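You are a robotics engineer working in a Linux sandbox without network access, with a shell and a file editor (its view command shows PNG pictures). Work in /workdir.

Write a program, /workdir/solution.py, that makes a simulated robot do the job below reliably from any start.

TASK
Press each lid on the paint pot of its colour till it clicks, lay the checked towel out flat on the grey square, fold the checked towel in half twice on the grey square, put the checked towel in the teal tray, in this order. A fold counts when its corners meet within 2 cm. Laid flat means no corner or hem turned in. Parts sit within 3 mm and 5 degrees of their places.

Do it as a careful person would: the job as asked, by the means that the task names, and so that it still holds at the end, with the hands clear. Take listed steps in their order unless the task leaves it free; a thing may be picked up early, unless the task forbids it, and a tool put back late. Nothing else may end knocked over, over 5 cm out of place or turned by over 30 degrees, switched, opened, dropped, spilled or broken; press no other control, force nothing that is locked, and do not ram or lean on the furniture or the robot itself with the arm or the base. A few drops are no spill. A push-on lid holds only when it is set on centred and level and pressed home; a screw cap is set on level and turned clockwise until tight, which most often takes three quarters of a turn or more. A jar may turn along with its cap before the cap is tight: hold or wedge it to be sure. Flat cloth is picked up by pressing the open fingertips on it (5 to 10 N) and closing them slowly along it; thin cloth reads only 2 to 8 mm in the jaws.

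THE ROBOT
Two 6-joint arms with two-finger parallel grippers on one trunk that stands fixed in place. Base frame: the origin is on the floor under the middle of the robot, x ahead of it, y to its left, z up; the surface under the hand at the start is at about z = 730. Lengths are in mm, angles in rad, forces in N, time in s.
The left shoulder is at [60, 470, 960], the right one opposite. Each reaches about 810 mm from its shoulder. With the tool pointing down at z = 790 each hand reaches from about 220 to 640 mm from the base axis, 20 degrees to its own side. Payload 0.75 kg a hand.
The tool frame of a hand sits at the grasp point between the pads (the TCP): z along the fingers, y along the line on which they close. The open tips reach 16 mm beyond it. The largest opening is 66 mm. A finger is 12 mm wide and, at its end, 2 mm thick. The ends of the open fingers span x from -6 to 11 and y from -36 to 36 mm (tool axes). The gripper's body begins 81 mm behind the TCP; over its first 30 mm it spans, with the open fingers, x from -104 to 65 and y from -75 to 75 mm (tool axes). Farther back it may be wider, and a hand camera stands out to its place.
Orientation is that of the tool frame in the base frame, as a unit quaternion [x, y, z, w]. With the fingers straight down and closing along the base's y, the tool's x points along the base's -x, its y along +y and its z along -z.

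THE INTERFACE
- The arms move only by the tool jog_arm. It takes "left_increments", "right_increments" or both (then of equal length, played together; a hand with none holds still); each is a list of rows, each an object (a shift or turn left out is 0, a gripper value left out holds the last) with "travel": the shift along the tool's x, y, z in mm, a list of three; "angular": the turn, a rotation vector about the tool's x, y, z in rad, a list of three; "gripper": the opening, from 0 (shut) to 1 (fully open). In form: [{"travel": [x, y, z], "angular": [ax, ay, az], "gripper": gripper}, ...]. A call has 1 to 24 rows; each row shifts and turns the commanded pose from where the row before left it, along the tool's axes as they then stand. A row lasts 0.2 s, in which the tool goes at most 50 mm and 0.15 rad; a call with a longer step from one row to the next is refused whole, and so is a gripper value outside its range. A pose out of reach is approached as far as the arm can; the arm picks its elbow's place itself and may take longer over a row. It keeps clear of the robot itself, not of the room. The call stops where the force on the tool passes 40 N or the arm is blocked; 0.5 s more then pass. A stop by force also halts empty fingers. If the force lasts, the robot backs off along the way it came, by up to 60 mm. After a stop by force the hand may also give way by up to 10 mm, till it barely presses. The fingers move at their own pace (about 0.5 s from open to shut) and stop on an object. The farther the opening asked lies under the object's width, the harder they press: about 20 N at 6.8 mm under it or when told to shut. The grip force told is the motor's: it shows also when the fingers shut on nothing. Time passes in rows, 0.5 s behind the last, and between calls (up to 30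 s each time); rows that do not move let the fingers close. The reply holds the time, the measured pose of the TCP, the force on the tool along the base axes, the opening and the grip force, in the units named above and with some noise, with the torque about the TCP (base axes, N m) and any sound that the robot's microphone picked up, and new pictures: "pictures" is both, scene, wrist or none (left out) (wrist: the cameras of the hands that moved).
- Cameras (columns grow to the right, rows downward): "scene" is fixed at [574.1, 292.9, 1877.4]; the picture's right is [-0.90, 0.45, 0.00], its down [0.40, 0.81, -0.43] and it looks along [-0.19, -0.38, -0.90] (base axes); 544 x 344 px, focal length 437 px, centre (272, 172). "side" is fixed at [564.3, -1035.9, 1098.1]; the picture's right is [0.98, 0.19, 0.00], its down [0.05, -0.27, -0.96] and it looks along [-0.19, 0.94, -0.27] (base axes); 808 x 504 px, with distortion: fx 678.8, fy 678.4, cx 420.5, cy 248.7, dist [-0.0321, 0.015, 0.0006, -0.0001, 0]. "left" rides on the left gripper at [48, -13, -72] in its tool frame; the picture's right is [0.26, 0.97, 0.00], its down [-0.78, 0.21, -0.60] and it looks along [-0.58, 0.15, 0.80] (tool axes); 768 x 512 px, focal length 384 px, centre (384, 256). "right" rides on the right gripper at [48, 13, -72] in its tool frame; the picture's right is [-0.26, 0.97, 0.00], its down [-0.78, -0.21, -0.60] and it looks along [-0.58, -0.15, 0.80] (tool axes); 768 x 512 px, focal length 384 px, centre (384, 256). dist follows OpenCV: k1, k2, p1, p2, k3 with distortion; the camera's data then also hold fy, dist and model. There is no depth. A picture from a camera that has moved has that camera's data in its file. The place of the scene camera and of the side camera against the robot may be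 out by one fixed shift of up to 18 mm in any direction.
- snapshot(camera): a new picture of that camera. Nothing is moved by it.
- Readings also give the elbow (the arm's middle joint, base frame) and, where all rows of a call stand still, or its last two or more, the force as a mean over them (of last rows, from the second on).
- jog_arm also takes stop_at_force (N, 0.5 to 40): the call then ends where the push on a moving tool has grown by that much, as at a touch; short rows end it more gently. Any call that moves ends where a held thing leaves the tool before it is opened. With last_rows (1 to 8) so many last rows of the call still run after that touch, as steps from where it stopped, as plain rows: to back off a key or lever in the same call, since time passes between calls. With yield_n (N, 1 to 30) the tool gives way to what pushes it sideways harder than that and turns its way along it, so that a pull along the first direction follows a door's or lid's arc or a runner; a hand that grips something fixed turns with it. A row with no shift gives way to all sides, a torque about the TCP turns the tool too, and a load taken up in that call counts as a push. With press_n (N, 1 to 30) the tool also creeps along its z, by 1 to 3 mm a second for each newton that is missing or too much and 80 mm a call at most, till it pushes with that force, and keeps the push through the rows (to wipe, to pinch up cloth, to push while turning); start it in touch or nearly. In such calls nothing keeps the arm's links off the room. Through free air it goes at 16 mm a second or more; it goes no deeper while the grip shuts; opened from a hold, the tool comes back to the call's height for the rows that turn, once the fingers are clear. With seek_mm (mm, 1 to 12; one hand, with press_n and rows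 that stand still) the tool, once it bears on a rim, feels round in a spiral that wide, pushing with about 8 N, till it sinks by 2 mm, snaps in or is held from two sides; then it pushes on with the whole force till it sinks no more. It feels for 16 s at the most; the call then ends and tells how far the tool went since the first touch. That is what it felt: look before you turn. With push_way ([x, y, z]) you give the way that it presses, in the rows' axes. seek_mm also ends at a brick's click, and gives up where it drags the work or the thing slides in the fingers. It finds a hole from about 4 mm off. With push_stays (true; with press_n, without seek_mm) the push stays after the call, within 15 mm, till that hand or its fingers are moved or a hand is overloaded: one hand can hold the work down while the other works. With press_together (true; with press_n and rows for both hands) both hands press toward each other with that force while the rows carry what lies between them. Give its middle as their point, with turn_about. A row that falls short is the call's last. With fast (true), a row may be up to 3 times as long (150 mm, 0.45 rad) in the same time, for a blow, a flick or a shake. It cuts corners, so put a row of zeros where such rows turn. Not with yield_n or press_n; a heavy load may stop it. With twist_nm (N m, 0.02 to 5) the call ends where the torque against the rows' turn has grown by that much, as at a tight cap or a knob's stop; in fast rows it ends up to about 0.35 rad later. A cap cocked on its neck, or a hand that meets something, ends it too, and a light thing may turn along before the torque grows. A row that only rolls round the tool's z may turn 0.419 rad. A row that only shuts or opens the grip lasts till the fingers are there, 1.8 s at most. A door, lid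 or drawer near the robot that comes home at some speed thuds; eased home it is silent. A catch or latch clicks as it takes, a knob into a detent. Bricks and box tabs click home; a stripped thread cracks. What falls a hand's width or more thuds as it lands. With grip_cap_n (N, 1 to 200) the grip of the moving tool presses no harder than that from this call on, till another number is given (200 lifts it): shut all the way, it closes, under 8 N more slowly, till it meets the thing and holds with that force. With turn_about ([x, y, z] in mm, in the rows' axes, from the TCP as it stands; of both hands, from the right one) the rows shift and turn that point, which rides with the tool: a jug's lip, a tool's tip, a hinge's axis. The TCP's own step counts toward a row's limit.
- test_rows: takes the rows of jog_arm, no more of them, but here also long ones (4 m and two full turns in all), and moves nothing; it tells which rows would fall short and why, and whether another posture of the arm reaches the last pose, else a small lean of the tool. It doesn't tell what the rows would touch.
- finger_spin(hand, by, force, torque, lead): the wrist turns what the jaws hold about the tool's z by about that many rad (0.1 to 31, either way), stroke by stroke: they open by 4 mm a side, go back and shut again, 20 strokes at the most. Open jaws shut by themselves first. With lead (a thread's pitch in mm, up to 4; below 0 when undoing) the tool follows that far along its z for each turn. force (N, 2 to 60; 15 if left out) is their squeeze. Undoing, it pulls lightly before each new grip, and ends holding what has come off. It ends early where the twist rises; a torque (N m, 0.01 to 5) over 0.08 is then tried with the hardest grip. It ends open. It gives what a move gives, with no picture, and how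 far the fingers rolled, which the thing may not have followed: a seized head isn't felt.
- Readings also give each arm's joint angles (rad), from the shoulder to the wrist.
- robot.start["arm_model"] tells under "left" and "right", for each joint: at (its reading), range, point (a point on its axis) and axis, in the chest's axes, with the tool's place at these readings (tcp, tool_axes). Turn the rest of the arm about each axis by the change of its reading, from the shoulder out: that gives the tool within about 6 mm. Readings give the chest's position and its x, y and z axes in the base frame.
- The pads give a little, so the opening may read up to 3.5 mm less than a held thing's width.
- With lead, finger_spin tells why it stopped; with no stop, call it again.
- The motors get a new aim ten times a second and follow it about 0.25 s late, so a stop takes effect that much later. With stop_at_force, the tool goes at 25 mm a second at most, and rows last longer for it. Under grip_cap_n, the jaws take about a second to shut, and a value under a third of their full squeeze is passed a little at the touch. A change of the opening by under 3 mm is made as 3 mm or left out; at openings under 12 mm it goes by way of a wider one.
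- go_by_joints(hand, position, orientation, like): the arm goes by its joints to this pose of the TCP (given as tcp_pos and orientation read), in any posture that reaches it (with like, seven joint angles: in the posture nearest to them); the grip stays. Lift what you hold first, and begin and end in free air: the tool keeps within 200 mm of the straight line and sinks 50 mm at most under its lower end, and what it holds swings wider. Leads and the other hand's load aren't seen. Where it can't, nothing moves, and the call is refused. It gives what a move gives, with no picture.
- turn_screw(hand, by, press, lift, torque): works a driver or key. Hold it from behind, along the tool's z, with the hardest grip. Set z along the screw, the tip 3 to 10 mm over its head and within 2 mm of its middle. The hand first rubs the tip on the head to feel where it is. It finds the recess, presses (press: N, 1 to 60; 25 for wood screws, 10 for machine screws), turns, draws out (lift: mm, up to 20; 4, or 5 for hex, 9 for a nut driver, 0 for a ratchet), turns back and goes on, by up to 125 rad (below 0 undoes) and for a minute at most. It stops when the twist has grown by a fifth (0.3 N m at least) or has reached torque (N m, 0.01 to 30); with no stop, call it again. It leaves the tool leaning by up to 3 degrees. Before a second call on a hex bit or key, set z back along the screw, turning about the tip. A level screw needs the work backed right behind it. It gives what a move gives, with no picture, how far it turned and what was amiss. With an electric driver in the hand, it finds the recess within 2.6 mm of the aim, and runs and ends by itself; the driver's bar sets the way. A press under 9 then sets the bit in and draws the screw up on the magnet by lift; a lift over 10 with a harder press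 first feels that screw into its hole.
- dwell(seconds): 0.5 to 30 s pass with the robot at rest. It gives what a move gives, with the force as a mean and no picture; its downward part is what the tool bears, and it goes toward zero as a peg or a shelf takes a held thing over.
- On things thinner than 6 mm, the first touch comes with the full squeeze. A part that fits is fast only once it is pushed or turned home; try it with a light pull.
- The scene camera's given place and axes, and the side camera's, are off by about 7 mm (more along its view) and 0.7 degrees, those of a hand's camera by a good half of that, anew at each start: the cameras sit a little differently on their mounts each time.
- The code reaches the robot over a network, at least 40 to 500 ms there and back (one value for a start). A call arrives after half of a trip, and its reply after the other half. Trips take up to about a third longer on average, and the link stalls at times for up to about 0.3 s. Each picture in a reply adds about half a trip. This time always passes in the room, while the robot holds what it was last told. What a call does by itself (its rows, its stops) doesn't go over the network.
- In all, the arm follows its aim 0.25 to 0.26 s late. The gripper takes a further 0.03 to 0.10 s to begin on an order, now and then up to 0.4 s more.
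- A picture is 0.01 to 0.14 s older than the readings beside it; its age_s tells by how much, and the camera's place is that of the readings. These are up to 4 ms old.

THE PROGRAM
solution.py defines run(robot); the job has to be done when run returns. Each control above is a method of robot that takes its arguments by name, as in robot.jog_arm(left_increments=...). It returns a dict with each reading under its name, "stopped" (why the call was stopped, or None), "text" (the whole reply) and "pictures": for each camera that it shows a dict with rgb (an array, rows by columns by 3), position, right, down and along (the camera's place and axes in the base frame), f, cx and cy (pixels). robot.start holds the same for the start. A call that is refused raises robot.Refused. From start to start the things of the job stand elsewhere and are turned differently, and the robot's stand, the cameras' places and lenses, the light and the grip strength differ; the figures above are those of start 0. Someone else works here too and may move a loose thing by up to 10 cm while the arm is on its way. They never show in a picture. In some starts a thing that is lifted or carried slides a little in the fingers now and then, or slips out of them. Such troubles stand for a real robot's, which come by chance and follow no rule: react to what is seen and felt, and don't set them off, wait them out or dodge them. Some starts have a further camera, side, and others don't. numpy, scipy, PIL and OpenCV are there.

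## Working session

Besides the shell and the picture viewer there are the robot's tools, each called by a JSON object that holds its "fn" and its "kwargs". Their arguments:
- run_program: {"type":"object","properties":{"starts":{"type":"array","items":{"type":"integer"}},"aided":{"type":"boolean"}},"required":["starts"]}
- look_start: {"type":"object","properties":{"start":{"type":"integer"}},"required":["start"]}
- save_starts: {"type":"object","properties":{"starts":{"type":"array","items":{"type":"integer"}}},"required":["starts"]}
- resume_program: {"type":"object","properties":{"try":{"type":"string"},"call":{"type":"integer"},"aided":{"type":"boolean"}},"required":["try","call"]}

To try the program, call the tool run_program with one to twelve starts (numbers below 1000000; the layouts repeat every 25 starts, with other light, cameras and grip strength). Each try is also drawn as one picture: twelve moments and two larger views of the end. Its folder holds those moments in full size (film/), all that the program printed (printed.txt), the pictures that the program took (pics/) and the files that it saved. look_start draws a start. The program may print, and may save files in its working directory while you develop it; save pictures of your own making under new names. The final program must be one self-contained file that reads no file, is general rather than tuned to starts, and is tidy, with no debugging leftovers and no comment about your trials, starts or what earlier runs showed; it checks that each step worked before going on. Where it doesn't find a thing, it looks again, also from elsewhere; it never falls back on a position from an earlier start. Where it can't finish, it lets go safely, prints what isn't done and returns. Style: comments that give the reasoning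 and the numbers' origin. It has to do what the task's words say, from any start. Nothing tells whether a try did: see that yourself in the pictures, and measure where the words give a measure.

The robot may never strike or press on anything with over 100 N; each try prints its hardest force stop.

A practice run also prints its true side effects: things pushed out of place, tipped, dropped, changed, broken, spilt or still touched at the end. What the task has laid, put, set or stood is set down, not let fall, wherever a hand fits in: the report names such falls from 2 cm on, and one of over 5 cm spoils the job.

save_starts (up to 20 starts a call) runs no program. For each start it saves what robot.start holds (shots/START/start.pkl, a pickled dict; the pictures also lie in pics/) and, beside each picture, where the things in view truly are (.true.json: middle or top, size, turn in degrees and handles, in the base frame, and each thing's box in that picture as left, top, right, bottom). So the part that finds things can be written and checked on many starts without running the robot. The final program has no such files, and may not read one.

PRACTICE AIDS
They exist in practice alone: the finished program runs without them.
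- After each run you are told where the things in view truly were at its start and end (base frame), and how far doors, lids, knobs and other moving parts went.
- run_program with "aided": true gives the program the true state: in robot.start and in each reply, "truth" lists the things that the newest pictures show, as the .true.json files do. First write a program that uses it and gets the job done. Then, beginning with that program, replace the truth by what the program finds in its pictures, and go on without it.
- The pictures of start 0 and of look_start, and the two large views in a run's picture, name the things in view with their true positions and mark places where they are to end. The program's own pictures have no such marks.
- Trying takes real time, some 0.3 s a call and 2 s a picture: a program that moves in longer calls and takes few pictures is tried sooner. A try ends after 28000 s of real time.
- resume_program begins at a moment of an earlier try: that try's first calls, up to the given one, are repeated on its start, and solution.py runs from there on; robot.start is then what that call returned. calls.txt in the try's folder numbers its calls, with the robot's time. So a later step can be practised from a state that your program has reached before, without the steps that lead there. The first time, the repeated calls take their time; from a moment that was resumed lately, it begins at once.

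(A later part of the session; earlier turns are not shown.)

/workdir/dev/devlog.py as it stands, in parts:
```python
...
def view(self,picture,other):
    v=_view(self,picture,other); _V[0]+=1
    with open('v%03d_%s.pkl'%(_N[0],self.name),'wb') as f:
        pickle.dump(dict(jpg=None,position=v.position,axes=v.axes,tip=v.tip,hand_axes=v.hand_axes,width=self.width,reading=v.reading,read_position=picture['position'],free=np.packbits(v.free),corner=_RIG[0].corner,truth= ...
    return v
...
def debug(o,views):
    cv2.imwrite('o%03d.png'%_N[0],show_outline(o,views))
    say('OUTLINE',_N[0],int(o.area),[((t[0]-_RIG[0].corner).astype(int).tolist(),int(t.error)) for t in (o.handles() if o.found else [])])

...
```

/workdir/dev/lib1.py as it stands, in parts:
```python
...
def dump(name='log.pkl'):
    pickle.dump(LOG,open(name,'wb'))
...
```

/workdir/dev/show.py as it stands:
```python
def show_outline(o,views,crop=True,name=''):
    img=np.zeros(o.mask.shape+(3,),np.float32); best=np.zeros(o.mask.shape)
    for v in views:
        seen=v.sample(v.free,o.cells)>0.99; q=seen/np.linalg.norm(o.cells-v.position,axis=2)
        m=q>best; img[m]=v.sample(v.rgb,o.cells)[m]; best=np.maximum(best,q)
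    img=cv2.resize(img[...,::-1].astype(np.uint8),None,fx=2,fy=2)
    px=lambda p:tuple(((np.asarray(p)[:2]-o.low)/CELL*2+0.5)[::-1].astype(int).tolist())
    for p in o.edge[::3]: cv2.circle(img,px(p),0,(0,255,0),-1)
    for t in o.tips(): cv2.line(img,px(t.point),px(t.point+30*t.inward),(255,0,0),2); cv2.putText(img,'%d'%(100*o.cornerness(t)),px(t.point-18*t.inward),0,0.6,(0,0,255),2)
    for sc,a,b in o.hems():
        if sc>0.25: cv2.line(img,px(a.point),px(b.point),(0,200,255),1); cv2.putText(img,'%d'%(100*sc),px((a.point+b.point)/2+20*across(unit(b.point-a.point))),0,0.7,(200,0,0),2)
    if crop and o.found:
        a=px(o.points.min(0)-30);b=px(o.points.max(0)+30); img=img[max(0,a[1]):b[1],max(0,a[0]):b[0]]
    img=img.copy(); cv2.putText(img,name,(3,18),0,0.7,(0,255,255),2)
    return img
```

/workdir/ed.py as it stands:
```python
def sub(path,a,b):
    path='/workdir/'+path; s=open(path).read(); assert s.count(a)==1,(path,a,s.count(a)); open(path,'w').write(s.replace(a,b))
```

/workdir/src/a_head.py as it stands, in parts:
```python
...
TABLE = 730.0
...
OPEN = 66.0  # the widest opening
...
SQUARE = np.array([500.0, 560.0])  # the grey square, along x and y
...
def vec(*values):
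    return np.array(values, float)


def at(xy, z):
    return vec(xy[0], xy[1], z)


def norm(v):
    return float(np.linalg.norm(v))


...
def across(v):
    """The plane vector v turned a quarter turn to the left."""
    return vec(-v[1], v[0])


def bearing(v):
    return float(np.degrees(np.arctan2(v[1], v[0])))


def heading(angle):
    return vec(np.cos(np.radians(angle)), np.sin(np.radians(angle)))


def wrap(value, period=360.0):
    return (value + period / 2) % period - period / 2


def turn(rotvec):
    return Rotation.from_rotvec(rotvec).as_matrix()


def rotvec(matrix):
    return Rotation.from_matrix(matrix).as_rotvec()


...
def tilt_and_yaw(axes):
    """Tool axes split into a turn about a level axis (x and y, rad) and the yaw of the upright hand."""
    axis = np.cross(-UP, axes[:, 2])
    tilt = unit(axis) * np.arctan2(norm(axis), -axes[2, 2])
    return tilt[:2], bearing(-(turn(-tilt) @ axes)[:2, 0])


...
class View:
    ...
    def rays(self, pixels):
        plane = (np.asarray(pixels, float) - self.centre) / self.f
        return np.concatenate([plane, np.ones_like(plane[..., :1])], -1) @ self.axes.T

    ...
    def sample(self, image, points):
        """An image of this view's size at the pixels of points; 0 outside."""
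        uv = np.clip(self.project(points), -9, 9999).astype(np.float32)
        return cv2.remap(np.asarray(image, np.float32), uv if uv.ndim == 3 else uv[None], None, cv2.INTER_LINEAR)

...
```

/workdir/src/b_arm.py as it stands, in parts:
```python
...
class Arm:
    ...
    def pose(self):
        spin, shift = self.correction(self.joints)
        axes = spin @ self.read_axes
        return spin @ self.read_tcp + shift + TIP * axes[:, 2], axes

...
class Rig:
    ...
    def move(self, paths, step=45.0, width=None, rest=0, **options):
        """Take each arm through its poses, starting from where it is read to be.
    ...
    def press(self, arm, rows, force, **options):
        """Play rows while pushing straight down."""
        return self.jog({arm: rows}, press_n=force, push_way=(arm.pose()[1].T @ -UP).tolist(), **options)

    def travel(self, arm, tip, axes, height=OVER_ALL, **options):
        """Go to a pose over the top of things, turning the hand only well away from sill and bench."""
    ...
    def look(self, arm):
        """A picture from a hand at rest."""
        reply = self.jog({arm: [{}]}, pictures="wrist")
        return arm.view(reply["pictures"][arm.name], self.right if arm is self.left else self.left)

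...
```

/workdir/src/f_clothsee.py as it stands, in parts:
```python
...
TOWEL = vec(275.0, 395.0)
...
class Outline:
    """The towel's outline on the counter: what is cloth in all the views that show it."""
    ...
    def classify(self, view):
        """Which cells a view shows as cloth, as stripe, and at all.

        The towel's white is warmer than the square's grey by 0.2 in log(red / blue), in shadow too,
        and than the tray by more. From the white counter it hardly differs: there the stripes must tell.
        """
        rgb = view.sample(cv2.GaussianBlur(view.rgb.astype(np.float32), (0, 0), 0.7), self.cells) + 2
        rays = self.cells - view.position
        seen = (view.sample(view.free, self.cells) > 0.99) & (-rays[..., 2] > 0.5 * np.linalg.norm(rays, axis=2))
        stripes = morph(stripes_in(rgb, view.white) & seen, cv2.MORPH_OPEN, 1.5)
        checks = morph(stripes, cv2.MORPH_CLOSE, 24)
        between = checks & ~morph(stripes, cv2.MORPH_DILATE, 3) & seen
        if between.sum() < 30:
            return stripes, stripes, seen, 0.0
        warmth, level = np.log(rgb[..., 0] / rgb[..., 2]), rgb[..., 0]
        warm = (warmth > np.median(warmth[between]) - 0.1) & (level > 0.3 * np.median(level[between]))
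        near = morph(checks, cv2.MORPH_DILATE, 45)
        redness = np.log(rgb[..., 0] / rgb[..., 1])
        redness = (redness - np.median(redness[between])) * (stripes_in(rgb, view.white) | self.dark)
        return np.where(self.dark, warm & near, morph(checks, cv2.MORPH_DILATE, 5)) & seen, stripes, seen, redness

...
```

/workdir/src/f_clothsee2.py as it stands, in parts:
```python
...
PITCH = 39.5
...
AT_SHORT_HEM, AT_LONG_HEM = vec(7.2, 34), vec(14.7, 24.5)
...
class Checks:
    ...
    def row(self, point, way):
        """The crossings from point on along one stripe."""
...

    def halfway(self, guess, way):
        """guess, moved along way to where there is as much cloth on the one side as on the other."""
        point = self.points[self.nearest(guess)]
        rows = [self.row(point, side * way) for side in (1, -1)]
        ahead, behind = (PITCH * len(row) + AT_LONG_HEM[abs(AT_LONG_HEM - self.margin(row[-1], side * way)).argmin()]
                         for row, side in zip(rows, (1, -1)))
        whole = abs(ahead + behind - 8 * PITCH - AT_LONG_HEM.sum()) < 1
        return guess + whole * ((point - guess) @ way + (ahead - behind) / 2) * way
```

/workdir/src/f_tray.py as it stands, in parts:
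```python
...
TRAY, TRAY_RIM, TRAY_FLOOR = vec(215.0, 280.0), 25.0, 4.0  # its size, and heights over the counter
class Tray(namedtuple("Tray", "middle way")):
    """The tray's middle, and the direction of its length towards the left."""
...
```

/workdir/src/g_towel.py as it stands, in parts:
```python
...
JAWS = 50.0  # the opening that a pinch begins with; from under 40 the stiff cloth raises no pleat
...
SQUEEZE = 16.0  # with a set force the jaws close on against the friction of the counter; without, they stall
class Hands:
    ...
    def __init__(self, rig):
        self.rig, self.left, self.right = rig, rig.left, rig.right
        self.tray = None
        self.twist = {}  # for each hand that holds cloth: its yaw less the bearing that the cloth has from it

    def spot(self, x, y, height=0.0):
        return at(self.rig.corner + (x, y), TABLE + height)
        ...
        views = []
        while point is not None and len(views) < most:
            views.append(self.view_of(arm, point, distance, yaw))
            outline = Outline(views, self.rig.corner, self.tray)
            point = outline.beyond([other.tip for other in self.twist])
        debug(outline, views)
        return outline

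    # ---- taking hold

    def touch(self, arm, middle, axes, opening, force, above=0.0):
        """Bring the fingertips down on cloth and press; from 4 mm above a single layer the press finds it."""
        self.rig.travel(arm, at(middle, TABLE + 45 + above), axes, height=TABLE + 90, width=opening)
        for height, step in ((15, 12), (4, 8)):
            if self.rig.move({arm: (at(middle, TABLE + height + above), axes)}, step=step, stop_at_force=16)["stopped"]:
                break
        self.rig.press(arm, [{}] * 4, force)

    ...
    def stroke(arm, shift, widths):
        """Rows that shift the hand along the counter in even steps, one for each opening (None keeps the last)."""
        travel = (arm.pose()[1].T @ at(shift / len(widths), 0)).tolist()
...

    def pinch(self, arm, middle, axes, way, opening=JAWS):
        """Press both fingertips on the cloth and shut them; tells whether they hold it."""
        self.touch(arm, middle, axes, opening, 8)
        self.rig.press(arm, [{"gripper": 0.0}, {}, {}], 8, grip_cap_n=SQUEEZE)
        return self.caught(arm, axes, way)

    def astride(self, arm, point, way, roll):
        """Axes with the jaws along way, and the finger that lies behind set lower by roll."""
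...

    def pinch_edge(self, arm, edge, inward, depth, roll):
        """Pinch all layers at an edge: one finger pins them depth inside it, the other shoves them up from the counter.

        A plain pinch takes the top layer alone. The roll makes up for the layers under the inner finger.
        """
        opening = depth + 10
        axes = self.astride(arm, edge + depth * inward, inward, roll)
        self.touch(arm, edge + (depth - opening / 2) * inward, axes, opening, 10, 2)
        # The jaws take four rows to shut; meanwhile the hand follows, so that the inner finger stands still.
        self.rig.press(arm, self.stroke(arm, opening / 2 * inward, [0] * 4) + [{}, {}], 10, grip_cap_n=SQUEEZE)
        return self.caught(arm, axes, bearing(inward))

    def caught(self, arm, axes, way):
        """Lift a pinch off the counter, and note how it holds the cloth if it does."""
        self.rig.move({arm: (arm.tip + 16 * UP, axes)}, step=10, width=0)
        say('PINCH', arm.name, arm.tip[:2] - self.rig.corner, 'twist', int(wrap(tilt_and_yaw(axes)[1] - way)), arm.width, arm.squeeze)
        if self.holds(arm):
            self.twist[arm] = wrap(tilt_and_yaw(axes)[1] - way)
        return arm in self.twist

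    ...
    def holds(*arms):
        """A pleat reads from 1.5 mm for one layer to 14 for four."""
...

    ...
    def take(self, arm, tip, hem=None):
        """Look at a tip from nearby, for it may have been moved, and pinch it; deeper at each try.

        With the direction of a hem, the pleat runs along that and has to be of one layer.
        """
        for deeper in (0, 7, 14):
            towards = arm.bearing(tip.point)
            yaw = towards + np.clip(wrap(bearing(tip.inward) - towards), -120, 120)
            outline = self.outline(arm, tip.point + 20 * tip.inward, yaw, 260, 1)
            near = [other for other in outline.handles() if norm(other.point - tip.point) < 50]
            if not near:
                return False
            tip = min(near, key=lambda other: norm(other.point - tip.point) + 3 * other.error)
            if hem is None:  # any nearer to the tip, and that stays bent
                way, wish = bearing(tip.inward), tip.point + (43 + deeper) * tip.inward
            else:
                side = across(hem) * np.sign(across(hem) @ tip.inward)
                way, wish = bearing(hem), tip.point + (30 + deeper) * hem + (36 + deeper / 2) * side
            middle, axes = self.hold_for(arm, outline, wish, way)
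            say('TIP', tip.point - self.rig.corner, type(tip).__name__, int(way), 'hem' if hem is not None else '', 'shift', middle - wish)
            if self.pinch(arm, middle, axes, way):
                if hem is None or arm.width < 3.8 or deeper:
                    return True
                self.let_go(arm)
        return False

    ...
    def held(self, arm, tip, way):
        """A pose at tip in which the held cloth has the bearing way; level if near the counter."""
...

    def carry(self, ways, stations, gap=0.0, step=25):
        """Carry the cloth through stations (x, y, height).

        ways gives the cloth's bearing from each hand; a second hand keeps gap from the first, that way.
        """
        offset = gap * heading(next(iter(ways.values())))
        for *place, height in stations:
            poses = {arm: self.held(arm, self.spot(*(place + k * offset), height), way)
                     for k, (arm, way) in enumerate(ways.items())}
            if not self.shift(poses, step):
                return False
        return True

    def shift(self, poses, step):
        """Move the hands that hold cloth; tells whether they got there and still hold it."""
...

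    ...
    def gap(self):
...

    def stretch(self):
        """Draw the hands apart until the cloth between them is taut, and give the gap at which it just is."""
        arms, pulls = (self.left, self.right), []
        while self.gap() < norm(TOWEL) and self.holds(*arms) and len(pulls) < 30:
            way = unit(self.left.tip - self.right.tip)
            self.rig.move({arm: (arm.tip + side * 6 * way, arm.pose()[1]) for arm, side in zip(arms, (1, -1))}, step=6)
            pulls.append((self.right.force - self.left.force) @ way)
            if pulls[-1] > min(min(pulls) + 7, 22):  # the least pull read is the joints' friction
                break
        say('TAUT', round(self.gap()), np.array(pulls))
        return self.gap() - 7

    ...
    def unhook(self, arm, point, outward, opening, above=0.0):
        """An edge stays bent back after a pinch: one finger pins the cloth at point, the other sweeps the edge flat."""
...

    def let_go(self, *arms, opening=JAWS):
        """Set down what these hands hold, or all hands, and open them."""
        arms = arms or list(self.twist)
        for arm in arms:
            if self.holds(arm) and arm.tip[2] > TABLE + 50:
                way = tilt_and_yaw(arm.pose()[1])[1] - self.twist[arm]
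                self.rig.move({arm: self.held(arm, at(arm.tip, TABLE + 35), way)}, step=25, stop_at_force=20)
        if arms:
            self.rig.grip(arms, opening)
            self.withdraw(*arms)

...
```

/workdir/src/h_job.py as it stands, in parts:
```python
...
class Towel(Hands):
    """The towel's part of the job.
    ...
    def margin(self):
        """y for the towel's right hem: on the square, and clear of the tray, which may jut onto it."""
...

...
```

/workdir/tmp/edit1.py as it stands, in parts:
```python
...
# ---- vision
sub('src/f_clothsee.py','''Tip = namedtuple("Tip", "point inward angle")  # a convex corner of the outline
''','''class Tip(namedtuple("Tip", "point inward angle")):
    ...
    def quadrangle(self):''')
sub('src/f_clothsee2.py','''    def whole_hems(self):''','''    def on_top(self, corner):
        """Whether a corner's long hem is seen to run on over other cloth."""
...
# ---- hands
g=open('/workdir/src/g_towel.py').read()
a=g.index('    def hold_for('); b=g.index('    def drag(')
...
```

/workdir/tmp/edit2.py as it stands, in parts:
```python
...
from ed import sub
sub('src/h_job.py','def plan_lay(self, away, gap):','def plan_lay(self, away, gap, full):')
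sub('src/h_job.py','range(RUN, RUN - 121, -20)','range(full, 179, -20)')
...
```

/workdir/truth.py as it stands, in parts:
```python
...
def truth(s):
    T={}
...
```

```bash
cd /workdir; for s in 103 105 108 119; do echo == $s; grep -E "pinch_edge|touch/press|PINCH|TOWEL (hanging|step[123]|hooked|pinched3|released)|SHAPE \[137" runs/075_start$s/log.txt | awk '/hanging/{f=1} f' | grep -v "^#.*pinch/touch/press" | head -24 | cut -c1-190; done
```

```text
== 103
#151 TOWEL hanging [[152, 32, 2], [160, 29, 42], [155, 420, 17], [140, 420, 17]] 0.12 882.0 edges [ 40.9 391.8  15.  388.5]
#158 TOWEL step1 [[183, 14, 3], [154, 13, 5], [174, 405, 14], [173, 408, 8]] 0.52 747.0 edges [ 29.1 392.6   6.8 394.2]
SHAPE [137.5 395. ] off [-4.2 -4.   7.3  1. ] dent 7.5 wave 9.8 area 1.01 [42.5 10. ] [189.  413.5]
#164 pinch_edge/touch/travel l t=294/874 [327.1 410.1 776.9] roll -5.6 lean 6 F [1 0 0] w 54.2 0.1 
#165 fold_across/pinch_edge/touch l t=295/876 [328.8 411.8 745.1] roll -5.2 lean 5 F [1 1 2] w 54.2 0.1 
#166 fold_across/pinch_edge/touch l t=296/878 [328.4 412.  736.8] roll -5.2 lean 5 F [1 0 2] w 54.2 0.2 
#167 pinch_edge/touch/press l t=298/881 [328.3 411.8 731.4] roll -5.4 lean 5 F [-8  3 29] w 54.4 1.0 
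#168 fold_across/pinch_edge/press l t=300/887 [329.1 387.2 733.1] roll -4.8 lean 5 F [-2  2  6] w 16.7 0.3 
#169 fold_across/pinch_edge/caught l t=301/892 [329.6 387.  748.2] roll -4.9 lean 5 F [ 0  0 -3] w 2.3 33.1 
PINCH left [106.3 368.3] twist 90 2.3 33.1
#176 TOWEL hooked [[183, 14, 3], [153, 12, 5], [184, 25, 3], [191, 54, 9]] 0.27 766.0 edges [30.1 33.7 30.4 41.2]
#180 unhook/touch/press l t=315/950 [340.  112.9 733. ] roll -6.7 lean 7 F [-2  4 14] w 0.0 12.0 
#183 TOWEL step2 [[188, 18, 3], [158, 16, 5], [189, 29, 3], [196, 58, 11]] 0.28 763.0 edges [30.1 33.7 30.9 41.6]
SHAPE [137.5 197.5] off [-1.6 11.5 17.5 -5.8] dent 10.9 wave 6.4 area 1.07 [52.7 16. ] [202.5 230.4]
#191 slide/touch/press l t=333/1001 [350.7 136.6 733.2] roll 0.3 lean 1 F [-4  3 11] w 65.5 0.1 
#195 pinch_edge/touch/travel r t=343/1025 [389.4  16.9 762.3] roll 5.3 lean 24 F [-2 -5  0] w 58.1 0.0 
#196 <genexpr>/pinch_edge/touch r t=344/1027 [392.9  24.2 747.7] roll 7.1 lean 25 F [-2 -4  1] w 58.1 0.1 
#197 <genexpr>/pinch_edge/touch r t=346/1029 [393.5  25.9 740.1] roll 7.6 lean 26 F [0 0 2] w 58.1 0.0 
#198 pinch_edge/touch/press r t=347/1035 [393.5  26.  737.4] roll 7.6 lean 26 F [ -9 -10  17] w 59.2 3.3 
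#199 <genexpr>/pinch_edge/press r t=348/1038 [393.6  25.2 737.2] roll 7.1 lean 26 F [-2 -2  4] w 54.5 1.1 STOP  the force on the tool passed its limit at 4
#200 <genexpr>/pinch_edge/caught r t=350/1046 [394.5  25.5 750.3] roll 7.0 lean 25 F [ 1  2 -3] w 12.2 0.0 
PINCH right [171.3   6.8] twist -91 12.2 0.0
#201 TOWEL pinched3 [[184, -14, 3], [153, -16, 5], [184, -3, 3], [194, 25, 12]] 0.27 760.0 edges [31.1 33.7 31.1 41.3]
#205 TOWEL step3 [[184, -14, 3], [153, -16, 5], [184, -3, 3], [194, 25, 12]] 0.27 760.0 edges [31.1 33.7 31.1 41.3]
== 105
#308 TOWEL hanging [[201, 417, 17], [198, 408, 21], [202, 21, 28], [213, 27, 27]] 0.12 892.0 edges [ 10.3 387.1  12.6 390.3]
#315 TOWEL step1 [[178, 420, 7], [174, 412, 5], [168, 20, 1], [175, 26, 9]] 0.51 745.0 edges [  9.2 392.1  12.2 394. ]
SHAPE [137.5 395. ] off [ 0.  -1.8  9.1 -4.3] dent 7.2 wave 4.3 area 1.00 [47. 19.] [186.5 424. ]
#321 pinch_edge/touch/travel l t=676/2070 [332.8 312.3 778.8] roll -5.5 lean 6 F [ 1 -1  1] w 54.0 0.1 
#322 fold_across/pinch_edge/touch l t=678/2072 [336.6 315.  745.5] roll -5.1 lean 5 F [1 0 1] w 54.0 0.0 
#323 fold_across/pinch_edge/touch l t=679/2074 [334.7 313.7 736.3] roll -5.1 lean 5 F [0 1 2] w 54.0 0.1 
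#324 pinch_edge/touch/press l t=681/2076 [334.6 313.5 731.1] roll -5.2 lean 5 F [-5  5 28] w 54.6 1.1 
#325 fold_across/pinch_edge/press l t=683/2084 [334.5 288.3 730.8] roll -4.8 lean 5 F [-4  4 13] w 14.1 5.0 
#326 fold_across/pinch_edge/caught l t=684/2092 [335.  287.9 743.5] roll -4.9 lean 5 F [ 2 -1 -4] w 2.9 14.8 
PINCH left [113.6 377.9] twist 90 2.9 14.8
#333 TOWEL hooked [[166, 102, 6], [141, 211, 27], [169, 24, 1], [176, 31, 8]] 0.29 765.0 edges [113.8 190.9  12.1  71.7]
#337 unhook/touch/press l t=703/2148 [332.2  11.7 734. ] roll -6.3 lean 6 F [-2  3  9] w 0.0 0.4 
#340 TOWEL step2 [[182, 77, 10], [141, 214, 27], [177, 29, 1], [185, 36, 6]] 0.29 764.0 edges [144.  190.3  11.7  41.3]
SHAPE [137.5 197.5] off [-4.1 -3.8 52.4 29. ] dent 30.4 wave 30.0 area 1.14 [45.5 22.6] [213.4 267.7]
PINCH left [ 82.1 179.9] twist 0 9.9 14.7
#365 TOWEL step3 [[80, 459, 4], [127, 507, 9], [111, 480, 1], [118, 409, 9]] 0.17 796.0 edges [67.4 32.4 71.8 63. ]
== 108
#357 TOWEL hanging [[165, 412, 17], [149, 406, 19], [122, 15, 49], [206, 19, 34]] 0.19 883.0 edges [ 17.2 393.1  85.4 395.5]
#364 TOWEL step1 [[174, 411, 7], [173, 402, 7], [137, 9, 1], [159, 15, 3]] 0.51 748.0 edges [  9.1 394.7  22.9 396.3]
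SHAPE [137.5 395. ] off [-1.2 -3.2 16.5 -4.9] dent 11.4 wave 8.1 area 1.00 [25.   8.5] [180.7 416.5]
#370 pinch_edge/touch/travel l t=682/2360 [383.9 350.9 780.6] roll -5.9 lean 6 F [1 1 2] w 53.0 0.1 
#371 fold_across/pinch_edge/touch l t=684/2362 [385.1 354.5 744.8] roll -5.3 lean 5 F [-2  0  2] w 53.0 0.0 
#372 fold_across/pinch_edge/touch l t=685/2364 [385.7 354.8 735.8] roll -4.9 lean 5 F [-3  1  2] w 53.0 0.0 
#373 pinch_edge/touch/press l t=687/2366 [386.2 354.6 733. ] roll -4.7 lean 5 F [-11   5  20] w 53.4 1.5 
#374 fold_across/pinch_edge/press l t=688/2372 [385.5 335.7 731.7] roll -4.1 lean 4 F [-10  12  21] w 22.4 5.4 
#375 fold_across/pinch_edge/caught l t=690/2376 [385.4 327.6 742.6] roll -5.6 lean 6 F [ 2 -1 -2] w 3.4 32.9 
PINCH left [109.7 370.2] twist 90 3.4 32.9
#382 TOWEL hooked [[155, -4, 8], [156, 20, 4], [139, 10, 1], [161, 17, 1]] 0.26 776.0 edges [24.4 19.9 23.1 22.9]
#386 unhook/touch/press l t=706/2429 [373.1  50.5 733.4] roll -6.2 lean 6 F [-4  5 13] w 0.0 22.7 
#389 TOWEL step2 [[162, 0, 8], [164, 23, 4], [146, 13, 1], [168, 21, 1]] 0.26 772.0 edges [23.4 20.8 23.4 22.9]
SHAPE [137.5 197.5] off [ 3.6 -0.6 22.9 -4.3] dent 17.1 wave 16.0 area 1.04 [29.9 -5. ] [183.5 212.4]
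PINCH left [141.3 174.3] twist 0 2.4 17.0
#416 TOWEL step3 [[41, 285, 3], [114, 392, 29], [40, 481, 4], [101, 257, 1]] 0.24 799.0 edges [132.1 118.4 232.2  66.2]
== 119
#450 TOWEL hanging [[152, 438, 18], [143, 435, 17], [110, 43, 22], [144, 48, 17]] 0.16 883.0 edges [  9.5 393.4  34.7 390.1]
#457 TOWEL step1 [[172, 454, 4], [161, 454, 1], [164, 56, 1], [173, 61, 4]] 0.5 749.0 edges [ 11.4 398.   10.7 393. ]
SHAPE [137.5 395. ] off [-3.4 -4.7  7.9 -7.2] dent 8.2 wave 4.5 area 0.97 [44.5 58. ] [182.7 458.5]
#463 pinch_edge/touch/travel l t=814/2515 [333.2 452.7 774.9] roll -6.2 lean 6 F [2 0 2] w 52.8 0.1 
#464 fold_across/pinch_edge/touch l t=816/2517 [332.9 456.9 747.9] roll -5.1 lean 5 F [2 1 2] w 52.8 0.0 
#465 fold_across/pinch_edge/touch l t=817/2518 [331.5 456.2 735.1] roll -5.2 lean 5 F [ 0 -1  2] w 52.8 0.0 
#466 pinch_edge/touch/press l t=818/2520 [331.9 456.6 731.1] roll -5.3 lean 5 F [-7  3 26] w 53.2 0.9 
#467 fold_across/pinch_edge/press l t=820/2526 [329.1 430.6 731.5] roll -4.9 lean 5 F [-2  1  0] w 16.3 0.3 
#468 fold_across/pinch_edge/caught l t=821/2530 [333.8 430.7 748.6] roll -5.0 lean 5 F [ 3 -1 -3] w 4.2 29.7 
PINCH left [110.7 411.8] twist 90 4.2 29.7
#475 TOWEL hooked [[175, 58, 5], [170, 64, 6], [165, 56, 1], [173, 59, 3]] 0.25 757.0 edges [ 7.9 10.7  8.8  3. ]
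#479 unhook/touch/press l t=836/2580 [335.6 154.9 733. ] roll -6.5 lean 7 F [-1  2 12] w 0.0 23.7 
#482 TOWEL step2 [[181, 62, 4], [175, 68, 6], [170, 60, 1], [179, 63, 3]] 0.27 755.0 edges [ 8.7 10.7  9.7  2.4]
SHAPE [137.5 197.5] off [ 2.3 -4.   2.1  1.4] dent 4.9 wave 2.3 area 1.02 [46.8 59.5] [189.5 262. ]
#490 slide/touch/press l t=854/2625 [344.7 177.8 733.8] roll 0.3 lean 0 F [-5  4 10] w 65.7 0.1 
#494 pinch_edge/touch/travel r t=866/2651 [367.6  34.3 762.3] roll 5.3 lean 24 F [-2 -4  0] w 58.1 0.0 
#495 <genexpr>/pinch_edge/touch r t=867/2652 [377.6  39.7 747.8] roll 7.2 lean 25 F [-1  0  2] w 58.1 0.1 
#496 <genexpr>/pinch_edge/touch r t=868/2654 [375.6  39.7 739.2] roll 7.2 lean 25 F [1 0 1] w 58.1 0.0 
#497 pinch_edge/touch/press r t=869/2658 [375.6  39.9 737.6] roll 7.0 lean 26 F [ -6 -10  15] w 58.9 3.0 
#498 <genexpr>/pinch_edge/press r t=872/2670 [378.3  69.5 736.6] roll 7.5 lean 26 F [-2 -5  8] w 14.1 7.0 
#499 <genexpr>/pinch_edge/caught r t=873/2676 [377.2  69.  750.2] roll 6.6 lean 24 F [ 0 -1 -2] w 8.4 13.7 
PINCH right [154.1  50.1] twist -91 8.4 13.7
#500 TOWEL pinched3 [[171, 37, 29], [166, 51, 51], [159, 47, 14], [168, 43, 17]] 0.23 781.0 edges [26.6 37.9 10.3 13.7]
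#508 TOWEL released [[409, -188, 9], [405, -186, 22], [393, -182, 5], [403, -187, 5]] 0.25 766.0 edges [13.7 21.2 11.2  7.3]
```

```bash
cd /workdir; grep -B6 -A6 "STOP the arm was blocked\|STOP  the arm was blocked" runs/075_start107/log.txt | cut -c1-210 | head -60; grep -h "^TAUT" runs/075_start*/log.txt | cut -c1-170 | sort | awk 'NR%4==0'; grep -A14 "^EARS" runs/075_start107/log.txt | tail -15 | cut -c1-200
```

```text
#151 lay_by_hem/smooth_down/press r t=288/870 [447.   61.3 748.3] roll 0.3 lean 32 F [1 1 1] w 2.6 17.1 
#152 lay_by_hem/smooth_down/press r t=290/880 [491.3  39.8 734.2] roll 1.2 lean 33 F [-5 -6  7] w 49.6 0.2 
#153 lay_by_hem/smooth_down/withdraw l t=292/886 [630.7 334.2 787.8] roll -1.4 lean 1 F [ 1  0 -9] w 49.6 0.2 
#153 lay_by_hem/smooth_down/withdraw r t=292/886 [488.   30.6 766.7] roll 0.4 lean 30 F [-1 -1 -3] w 49.6 0.0 
#154 TOWEL step0 [[54, 174, 3], [276, 107, 1], [427, 424, 1], [256, 513, 1]] 0.81 760.0 edges [231.9 351.1 192.8 394.6]
#155 find/park/travel r t=296/892 [ 308.6 -409.1  985. ] roll 1.2 lean 2 F [4 1 1] w 65.5 0.1 
#156 outline/view_of/travel l t=298/896 [574.5 340.7 750.3] roll -7.1 lean 7 F [-5  2  0] w 65.5 0.0 STOP  the arm was blocked; the commanded pose is 
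#157 outline/view_of/look l t=298/901 [575.9 341.4 744.8] roll -7.8 lean 8 F [-9  2  1] w 65.5 0.0 
#158 outline/view_of/travel l t=303/909 [ 477.2  304.5 1088.3] roll 0.4 lean 1 F [-3  1 -4] w 65.5 0.0 
#159 outline/view_of/look l t=304/912 [ 477.1  304.3 1089.1] roll 0.4 lean 1 F [-3  2 -3] w 65.5 0.1 
#160 outline/view_of/travel l t=306/914 [ 363.3  201.5 1099.2] roll 0.3 lean 0 F [ 4 -4  3] w 65.5 0.1 
#161 outline/view_of/look l t=307/917 [ 362.3  201.2 1099.2] roll 0.3 lean 0 F [ 5 -3  3] w 65.5 0.0 
#162 outline/view_of/travel l t=309/919 [ 251.3  117.9 1095. ] roll 0.6 lean 1 F [ 3 -6  4] w 65.5 0.0 
TAUT 315 [10.7 10.2 12.  11.6 15.7 19. ]
TAUT 323 [10.6 11.2 16.8 22. ]
TAUT 326 [10.1 10.5 14.8 19. ]
TAUT 328 [11.3 10.  10.6 15.1 21.2]
TAUT 330 [ 7.8  6.6 10.9 17.7]
TAUT 337 [10.6  9.6  9.  13.3 21.7]
TAUT 340 [ 9.4 10.  10.7 13.9 15.6 24.9]
TAUT 344 [11.5  9.6 10.5 10.3 16.3 23.2]
TAUT 350 [10.4  9.6  9.1 10.6 12.6 17.9]
TAUT 376 [11.3  9.4 11.8 10.1 11.4 13.5 17.5]
TAUT 393 [12.8 11.3 11.1 10.6 10.1 10.9 10.3 12.  13.8 16.8 18.2]
TAUT 420 [ 9.8 10.1 10.5 12.7 13.3 16.6 21.9]
TAUT 432 [10.8 10.9 10.3 10.1 11.7 16.3 16.4 21.5]
TAUT 436 [11.8 11.2 11.3  9.8 10.8  9.6 10.1  9.8 12.2 14.  17. ]
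TAUT 438 [10.9 11.3 10.4  9.6  9.6 11.2 10.2 11.  11.9 15.9 16.6 -4.2]
TAUT 443 [11.   9.6  9.8 10.  11.5 12.1 15.4 18.4]
TAUT 447 [ 8.2  8.7  8.8  8.3 11.1 11.1 13.9 18.5]
EARS [-34. 116.] [256. 116.] 90
#210 show_ears/carry/shift r t=388/1205 [202.2  35.7 968.9] roll -0.3 lean 1 F [-2 -8 -2] w 0.0 25.3 
#210 show_ears/carry/shift l t=388/1205 [202.1 453.3 974.4] roll 0.2 lean 0 F [ 3 -1  0] w 2.3 16.5 
#211 run/let_go l t=394/1227 [202.  455.  847.3] roll 0.3 lean 0 F [-1  0  3] w 2.3 16.7  left hand out of reach, approached as far as the arm can: row 6 (row 6: the arm would meet the robot's body; s
#212 run/let_go/grip l t=396/1236 [206.8 455.8 847.5] roll 1.3 lean 1 F [12  0  1] w 48.1 0.0 
#212 run/let_go/grip r t=396/1236 [202.   36.8 969.3] roll -0.3 lean 1 F [ 0 -2  0] w 49.6 0.0 
#213 run/let_go/withdraw l t=397/1242 [202.8 455.7 914.7] roll -0.2 lean 0 F [ 1 -1 -3] w 50.2 0.0 
#213 run/let_go/withdraw r t=397/1242 [ 203.3   34.7 1038.5] roll -1.1 lean 2 F [ 0  0 -2] w 49.6 0.1 
#214 TOWEL step0 [[-132, 536, -711], [-175, 351, -723], [-69, 667, -729], [141, 495, -725]] 0.48 52.0 edges [190.3 333.4 271.5 276.4]
#215 find/park/travel r t=401/1248 [ 303.5 -410.9  979.2] roll 1.5 lean 2 F [3 1 1] w 65.8 0.1 
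#216 outline/view_of/travel l t=404/1253 [ 323.8  148.3 1091.9] roll 1.0 lean 1 F [-4  5 -3] w 66.1 0.0 
#217 outline/view_of/look l t=405/1255 [ 324.   147.8 1092.3] roll 1.0 lean 1 F [-4  5 -4] w 66.1 0.0 
OUTLINE 217 0 []
#218 outline/view_of/travel l t=408/1258 [ 256.6   -1.6 1063.2] roll -1.1 lean 15 F [ 3 -8  3] w 66.1 0.1 
#219 outline/view_of/look l t=409/1260 [ 255.7   -0.6 1064.2] roll -1.0 lean 15 F [ 2 -7  3] w 66.1 0.0 
```

```bash
cd /workdir; cat > tmp/lay.py <<'E'
import sys; sys.path.insert(0,'/workdir')
from lib import *
import json
for s in range(25):
    T={t['name']:t for t in json.load(open(glob.glob(f'/workdir/shots/{s}/pics/*scene.true.json')[0]))} if 0 else truth(s)
    sq=T['grey square']; c=np.array(sq['top'][:2])-SQUARE/2; tr=T['teal tray']
    class R: corner=c; left=right=None
    tw=Towel(R); a=tr.get('turned_deg',tr.get('turned',tr.get('turn')))
    tw.tray=Tray(np.array(tr['middle'][:2]),heading(a+180))
    cs=[tw.tray.middle+i*TRAY[0]/2*across(tw.tray.way)+j*TRAY[1]/2*tw.tray.way-c for i in(-1,1) for j in(1,)]
    print(s,c,'margin',tw.margin(),'tray',tw.tray.middle-c,a,'left corners',np.round(cs).tolist())
E
python3 - <<'E'
import sys; sys.path.insert(0,'/workdir')
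from truth import truth
print(truth(0)['teal tray'])
E
python3 tmp/lay.py
```

```text
{'name': 'teal tray', 'centre': [572.0, -260.0, 742.0], 'size': [280.0, 215.0, 25.0], 'yaw': -90.0, 'tilt': 0, 'foot_top_z': [730.0, 755.0], 'box': [0, 223, 225, 381]}Traceback (most recent call last):
  File "/workdir/tmp/lay.py", line 9, in <module>
    tw.tray=Tray(np.array(tr['middle'][:2]),heading(a+180))
                          ~~^^^^^^^^^^
KeyError: 'middle'
```

```bash
cd /workdir; cat > tmp/lay.py <<'E'
import sys; sys.path.insert(0,'/workdir')
from lib import *
L={}
for s in range(25):
    T=truth(s)
    sq=T['grey square']; c=np.array(sq['top'][:2])-SQUARE/2; tr=T['teal tray']
    class R: corner=c; left=right=None
    tw=Towel(R); a=tr['yaw']; w=heading(a); w=w*np.sign(w[1])
    tw.tray=Tray(np.array(tr['centre'][:2]),w); L[s]=(c,tuple(tw.tray))
    cs=[tw.tray.middle+i*TRAY[0]/2*across(w)+j*TRAY[1]/2*w-c for i in(1,-1) for j in(1,)]
    print(s,c,'margin',tw.margin(),'tray',tw.tray.middle-c,a,'left corners',np.round(cs).tolist())
pickle.dump(L,open('/workdir/tmp/layouts.pkl','wb'))
E
python3 tmp/lay.py; grep -h "would meet the robot" runs/0[5-7]*/log.txt | cut -c1-130 | sed 's/t=[0-9/]*//' | awk '{$1="";print}' | sort | awk 'NR%2==0' | head -40
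```

```text
0 [180. -85.] margin 22 tray [ 392. -175.] -90.0 left corners [[284.0, -35.0], [500.0, -35.0]]
1 [230. -85.] margin 22 tray [ 392. -175.] -90.0 left corners [[284.0, -35.0], [500.0, -35.0]]
2 [230. -85.] margin 26 tray [ 358. -127.] -77.0 left corners [[222.0, -15.0], [431.0, 34.0]]
3 [230.  15.] margin 22 tray [ 392. -175.] -90.0 left corners [[284.0, -35.0], [500.0, -35.0]]
 lay_by_hem/smooth_down/press l [246.5 309. 731. ] roll -0.4 lean 1 F [ 4 -2 1] w 49.5 0.0 left hand out of reac
 lay_by_hem/smooth_down/press r [264.3 -19.9 733.3] roll -0.4 lean 0 F [ 4 4 12] w 24.9 0.1 right hand out of rea
 pinch/touch/press r [273.1 236.7 774.4] roll 0.6 lean 49 F [ 1 -7 4] w 50.0 0.0 right hand out of reach, approa
 run/fetch r [ 215.3 -442.7 803.7] roll -0.6 lean 7 F [-1 -1 2] w 50.4 0.0 right hand out of reach, approached as
 run/fetch r [ 215.8 -442.7 803.9] roll -0.6 lean 7 F [ 0 -1 2] w 50.4 0.0 right hand out of reach, approached as
 run/let_go l [201.5 409.1 831.3] roll -0.1 lean 0 F [ 1 -1 2] w 1.7 14.0 left hand out of reach, approached as far
 take/pinch/press r [254.5 -24.8 744.8] roll -0.1 lean 0 F [1 0 1] w 0.0 0.1 right hand out of reach, approached a
 take/pinch/press r [275.2 241.9 762.8] roll -0.0 lean 49 F [ 0 -2 2] w 0.0 5.5 right hand out of reach, approac
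 take/pinch/touch r [272.9 236.5 774.5] roll 0.6 lean 49 F [ 1 -7 3] w 50.0 0.0 right hand out of reach, approac
 take/pinch/touch r [274.9 240. 761.4] roll 0.0 lean 49 F [-1 -6 3] w 50.9 0.0 right hand out of reach, approacTraceback (most recent call last):
  File "/workdir/tmp/lay.py", line 6, in <module>
    sq=T['grey square']; c=np.array(sq['top'][:2])-SQUARE/2; tr=T['teal tray']
                                                                ~^^^^^^^^^^^^^
KeyError: 'teal tray'
```

```bash
cd /workdir; sed -i "s/tr=T\['teal tray'\]/tr=T.get('teal tray') or T.get('towel tray')\n    if tr is None: print(s,c,list(T)); continue\n    tr={**tr,'centre':tr.get('centre',tr.get('top'))}/" tmp/lay.py; python3 tmp/lay.py; cat truth.py; grep -l test_rows dev/*.py; cat $(grep -l test_rows dev/*.py | tail -1)
```

```text
0 [180. -85.] margin 22 tray [ 392. -175.] -90.0 left corners [[284.0, -35.0], [500.0, -35.0]]
1 [230. -85.] margin 22 tray [ 392. -175.] -90.0 left corners [[284.0, -35.0], [500.0, -35.0]]
2 [230. -85.] margin 26 tray [ 358. -127.] -77.0 left corners [[222.0, -15.0], [431.0, 34.0]]
3 [230.  15.] margin 22 tray [ 392. -175.] -90.0 left corners [[284.0, -35.0], [500.0, -35.0]]
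4 [230. -85.] margin 22 tray [ 388. -208.] -90.0 left corners [[280.0, -68.0], [496.0, -68.0]]
5 [230. -85.] margin 22 tray [ 392. -175.] -90.0 left corners [[284.0, -35.0], [500.0, -35.0]]
6 [230. -85.] margin 22 tray [ 392. -175.] -90.0 left corners [[284.0, -35.0], [500.0, -35.0]]
7 [230. -85.] margin 70 tray [374. -85.] -86.0 left corners [[257.0, 47.0], [471.0, 62.0]]
8 [280. -35.] margin 22 tray [ 389. -185.] -91.0 left corners [[284.0, -43.0], [499.0, -47.0]]
9 [230. -85.] margin 22 tray [ 370. -164.] -82.0 left corners [[244.0, -40.0], [457.0, -10.0]]
10 [280. -35.] margin 22 tray [ 391. -205.] -89.0 left corners [[281.0, -67.0], [496.0, -63.0]]
11 [230. -85.] margin 22 tray [ 390. -138.] -90.0 left corners [[282.0, 2.0], [498.0, 2.0]]
12 [230.  15.] margin 42 tray [ 370. -119.] -93.0 left corners [[270.0, 26.0], [485.0, 15.0]]
13 [230.  15.] margin 22 tray [ 381. -151.] -88.0 left corners [[269.0, -15.0], [484.0, -7.0]]
14 [230. -85.] margin 34 tray [ 358. -133.] -95.0 left corners [[263.0, 16.0], [477.0, -3.0]]
15 [230. -35.] margin 22 tray [ 338. -214.] -90.0 left corners [[230.0, -74.0], [446.0, -74.0]]
16 [230. -85.] margin 22 tray [ 392. -175.] -90.0 left corners [[284.0, -35.0], [500.0, -35.0]]
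17 [280. -35.] margin 22 tray [ 387. -208.] -89.0 left corners [[277.0, -70.0], [492.0, -66.0]]
18 [230. -85.] margin 22 tray [ 392. -175.] -90.0 left corners [[284.0, -35.0], [500.0, -35.0]]
19 [230.  15.] margin 58 tray [ 358. -105.] -94.0 left corners [[261.0, 42.0], [475.0, 27.0]]
20 [230. -85.] margin 54 tray [ 337. -104.] -86.0 left corners [[220.0, 28.0], [434.0, 43.0]]
21 [280. -35.] margin 22 tray [ 392. -175.] -90.0 left corners [[284.0, -35.0], [500.0, -35.0]]
22 [230. -35.] margin 54 tray [ 338. -100.] -83.0 left corners [[214.0, 26.0], [428.0, 52.0]]
23 [280.  65.] margin 22 tray [ 344. -135.] -79.0 left corners [[212.0, -18.0], [423.0, 23.0]]
24 [230. -35.] margin 42 tray [ 339. -116.] -90.0 left corners [[232.0, 24.0], [446.0, 24.0]]
import json,glob,pickle,sys
def truth(s):
    T={}
    for f in glob.glob(f'shots/{s}/pics/*.true.json'):
        for t in json.load(open(f))['things']: T[t['name']]=t
    return T
if __name__=='__main__':
  for s in range(28):
    T=truth(s); d=pickle.load(open(f'shots/{s}/start.pkl','rb'))
    I=lambda v:[int(x) for x in v]
    print(s,len(d['pictures']),I(d['left_tcp_pos']),I(d['right_tcp_pos']),I(d['chest position']),I(d['pictures']['scene']['position']),d['pictures']['scene']['f'],[n for n in T if 'lid' not in n and n not in('grey square','teal tray','four-pot paint set','checked towel','towel tray')])
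    g=T['grey square'];t=T['towel tray'];p=T.get('four-pot paint set')
    print('   sq',I(g['top']),I(g['size']),g['yaw'],'tray',I(t['top']),I(t['size']),t['yaw'],'set',I(p['centre']),I(p['size']),p['yaw'],[(n[:1],I(t['centre'])) for n,t in T.items() if 'lid' in n], set((t['size'][0],t['tilt']) for n,t in T.items() if 'lid' in n))
dev/e1.py
def run(robot):
    b=Bot(robot)
    print(dir(robot))
    r=b.go('right',[330,-420,900],ori(),pictures='both',note='a'); print(r['text']); print(r.keys())
    r=b.go('right',[330,-420,900],note='still')
    r=b.go('right',[330,-420,900],note='still',hold=3)
    for d in (1,2,3,4,6,8,6,4,2,0,-2,-4):
        r=b.go('right',[330+d,-420,900],note='dx%d'%d)
    for d in (2,4,6,8,4,2,0,-2,-4):
        r=b.go('right',[330,-420+d,900],note='dy%d'%d)
    r=b.go('right',[340,-380,800],ori(),g=0,pictures='wrist',note='low')
    r=b.go('right',[340,-380,730],step=5,stop_at_force=6,pictures='wrist',note='touch'); print(r['text'])
    r=b.go('right',b.cmd['right'][0],note='still',hold=3)
    r=b.go('right',b.cmd['right'][0]+[0,0,60],note='up',g=1)
    r=b.go('right',b.cmd['right'][0]+[0,0,100],note='up',g=1)
    r=b.go('left',[400,200,950],ori(),pictures='both',note='l')
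    r=b.go('left',[400,200,780],ori(),g=0,pictures='wrist',note='l')
    r=b.go('left',[400,200,730],step=5,stop_at_force=6,pictures='wrist',note='touch'); print(r['text'])
    r=b.go('left',b.cmd['left'][0]+[0,0,200],note='up',g=1)
    r=robot.test_rows(left_increments=[{'travel':[-400,-300,100]}]);print(r)
    r=robot.snapshot(camera='scene');print(r['text'],r.keys())
    dump()
```

```bash
cd /workdir; cat > tmp/ed1.py <<'E'
import sys; sys.path.insert(0,'/workdir')
from ed import sub
G,H,F,F2='src/g_towel.py','src/h_job.py','src/f_clothsee.py','src/f_clothsee2.py'
# ---- seeing
sub(F,'''        seen = (view.sample(view.free, self.cells) > 0.99) & (-rays[..., 2] > 0.5 * np.linalg.norm(rays, axis=2))
''','''        ranges = np.linalg.norm(rays, axis=2)
        # At a slant, raised cloth seems to lie farther off than it does; from close by that matters little.
        seen = (view.sample(view.free, self.cells) > 0.99) & ((-rays[..., 2] > 0.5 * ranges) | (ranges < 180))
''')
s=open(F2).read(); s=s[:s.index('    def halfway')]+'''    def phase(self, middle, side):
        """How far the flat towel's middle stripe lies to that side of its long middle line, which passes middle."""
        votes = 0.0
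        for point in self.points[abs((self.points - middle) @ side) < PITCH / 2]:
            ahead, behind = (self.margin(self.row(point, way)[-1], way) for way in (side, -side))
            votes += (behind - ahead) * (max(ahead, behind) < 32)
        return np.sign(votes) * np.ptp(AT_LONG_HEM) / 2

    def off_middle(self, point, side, phase, gathered=0.0):
        """How far the cloth at point is to that side of the middle line; a pleat there has gathered cloth from both sides."""
        aside, along = np.array([side, across(side)]) @ (self.points - point).T
        offs = wrap(phase - aside - np.sign(aside) * gathered, PITCH)
        halves = [offs[(abs(along) < 45) & (abs(half * aside - 68) < 42)] for half in (-1, 1)]
        return np.mean([np.median(half) for half in halves]) if all(map(len, halves)) else 0.0
'''
open(F2,'w').write(s)
# ---- hands
sub(G,'''the bearing that the cloth has from it
''','''the bearing that the cloth has from it
        self.taken = {}  # the tip that each hand took last
''')
sub(G,'''    # ---- taking hold
''','''    def close_look(self, arm):
        """The stripes around a hand, as its camera shows them from where it is."""
        views = [self.rig.look(arm)]
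        outline = Outline(views, self.rig.corner, self.tray)
        debug(outline, views)
        return outline.checks

    # ---- taking hold

    def hover(self, arm, middle, axes, opening, above=0.0):
        tip = at(middle, TABLE + 45 + above)
        if norm(arm.tip - tip) > 25 or abs(arm.width - opening) > 3 or norm(rotvec(axes.T @ arm.pose()[1])) > 0.1:
            self.rig.travel(arm, tip, axes, height=TABLE + 90, width=opening)
''')
sub(G,'''        self.rig.travel(arm, at(middle, TABLE + 45 + above), axes, height=TABLE + 90, width=opening)
        for height''','''        self.hover(arm, middle, axes, opening, above)
        for height''')
sub(G,'''    def pinch(self, arm, middle, axes, way, opening=JAWS):
        """Press both fingertips on the cloth and shut them; tells whether they hold it."""
        self.touch(arm, middle, axes, opening, 8)
        self.rig.press(arm, [{"gripper": 0.0}, {}, {}], 8, grip_cap_n=SQUEEZE)
        return self.caught(arm, axes, way)
''','''    def pinch(self, arm, middle, axes):
        """Press both fingertips on the cloth and shut them."""
        self.touch(arm, middle, axes, JAWS, 8)
        self.rig.press(arm, [{"gripper": 0.0}, {}, {}], 8, grip_cap_n=SQUEEZE)
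''')
s=open(G).read(); a=s.index('    def pinch_edge'); b=s.index('    def caught')
s=s[:a]+'''    def pinch_edge(self, arm, edge, inward, depth, layers):
        """Pinch all layers at an edge: one finger pins them depth inside it, the other shoves them up from the counter.

        A plain pinch takes the top layer alone. If this one misses a layer, the edge is laid flat again.
        """
        opening = depth + 10
        axes = self.astride(arm, edge + depth * inward, inward, 3 + layers)  # the roll makes up for the layers' height
        self.touch(arm, edge + (depth - opening / 2) * inward, axes, opening, 9, 2)
        # As the jaws shut the hand follows, so that the inner finger stands still.
        rows = self.stroke(arm, (opening / 2 - 2) * inward, [*np.linspace(opening, 14, 8)[1:], 0, 0])
        self.rig.press(arm, [{}] * 3 + rows, 9, grip_cap_n=SQUEEZE)
        self.rig.press(arm, [{"gripper": 0.0}, {}, {}], 9)
        if self.caught(arm, axes, bearing(inward)) and arm.width > 1.7 * layers:  # each layer reads about 2.1 mm
            return True
        self.let_go(arm, opening=30)
        self.unhook(arm, edge + (depth + 6) * inward, -inward, OPEN)
        return False

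'''+s[b:]
open(G,'w').write(s)
sub(G,'''            if self.pinch(arm, middle, axes, way):
                if hem is None or arm.width < 3.8 or deeper:
                    return True
''','''            self.pinch(arm, middle, axes)
            if self.caught(arm, axes, way):
                if hem is None or arm.width < 3.8 or deeper:
                    self.taken[arm] = tip
                    return True
''')
sub(G,'''    def carry(self, ways, stations, gap=0.0, step=25):
        """Carry the cloth through stations (x, y, height).
''','''    def carry(self, ways, stations, gap=0.0, step=25, tilt=0.0):
        """Carry the cloth through stations (x, y, height), with the fingertips swung towards the robot by tilt.
''')
sub(G,'''        offset = gap * heading(next(iter(ways.values())))
''','''        offset, swing = gap * heading(next(iter(ways.values()))), turn(vec(0, np.radians(tilt), 0))
''')
sub(G,'''            if not self.shift(poses, step):
''','''            if not self.shift({arm: (tip, swing @ axes) for arm, (tip, axes) in poses.items()}, step):
''')
sub(G,'''    def stretch(self):
''','''    def stretch(self, most):
''')
sub(G,'self.gap() < norm(TOWEL) and','self.gap() < most and')
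sub(G,'min(min(pulls) + 7, 22)','min(min(pulls) + 5, 22)')
sub(G,'return self.gap() - 7','return self.gap() - 5')
s=open(G).read(); a=s.index("        for arm in arms:\n            if self.holds(arm) and arm.tip[2]"); b=s.index('        if arms:\n            self.rig.grip')
s=s[:a]+'''        ways = {arm: tilt_and_yaw(arm.pose()[1])[1] - self.twist[arm]
                for arm in arms if arm in self.twist and self.holds(arm) and arm.tip[2] > TABLE + 50}
        if ways:
            # Cloth that hangs in front of the counter would slide to the floor: it is first lifted back over it.
            onward = vec(max(0, self.rig.corner[0] + 120 - min(arm.tip[0] for arm in ways)), 0)
            self.rig.move({arm: [self.held(arm, at(arm.tip[:2] + onward, TABLE + height), way)
                                 for height in ((430, 35) if onward[0] > 60 else (35,))]
                           for arm, way in ways.items()}, step=25, stop_at_force=20)
'''+s[b:]
open(G,'w').write(s)
E
python3 tmp/ed1.py; cat ed.py; grep -n "stop_at_force=20" src/*.py
```

```text
def sub(path,a,b):
    path='/workdir/'+path; s=open(path).read(); assert s.count(a)==1,(path,a,s.count(a)); open(path,'w').write(s.replace(a,b))
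src/g_towel.py:281:                           for arm, way in ways.items()}, step=25, stop_at_force=20)
```

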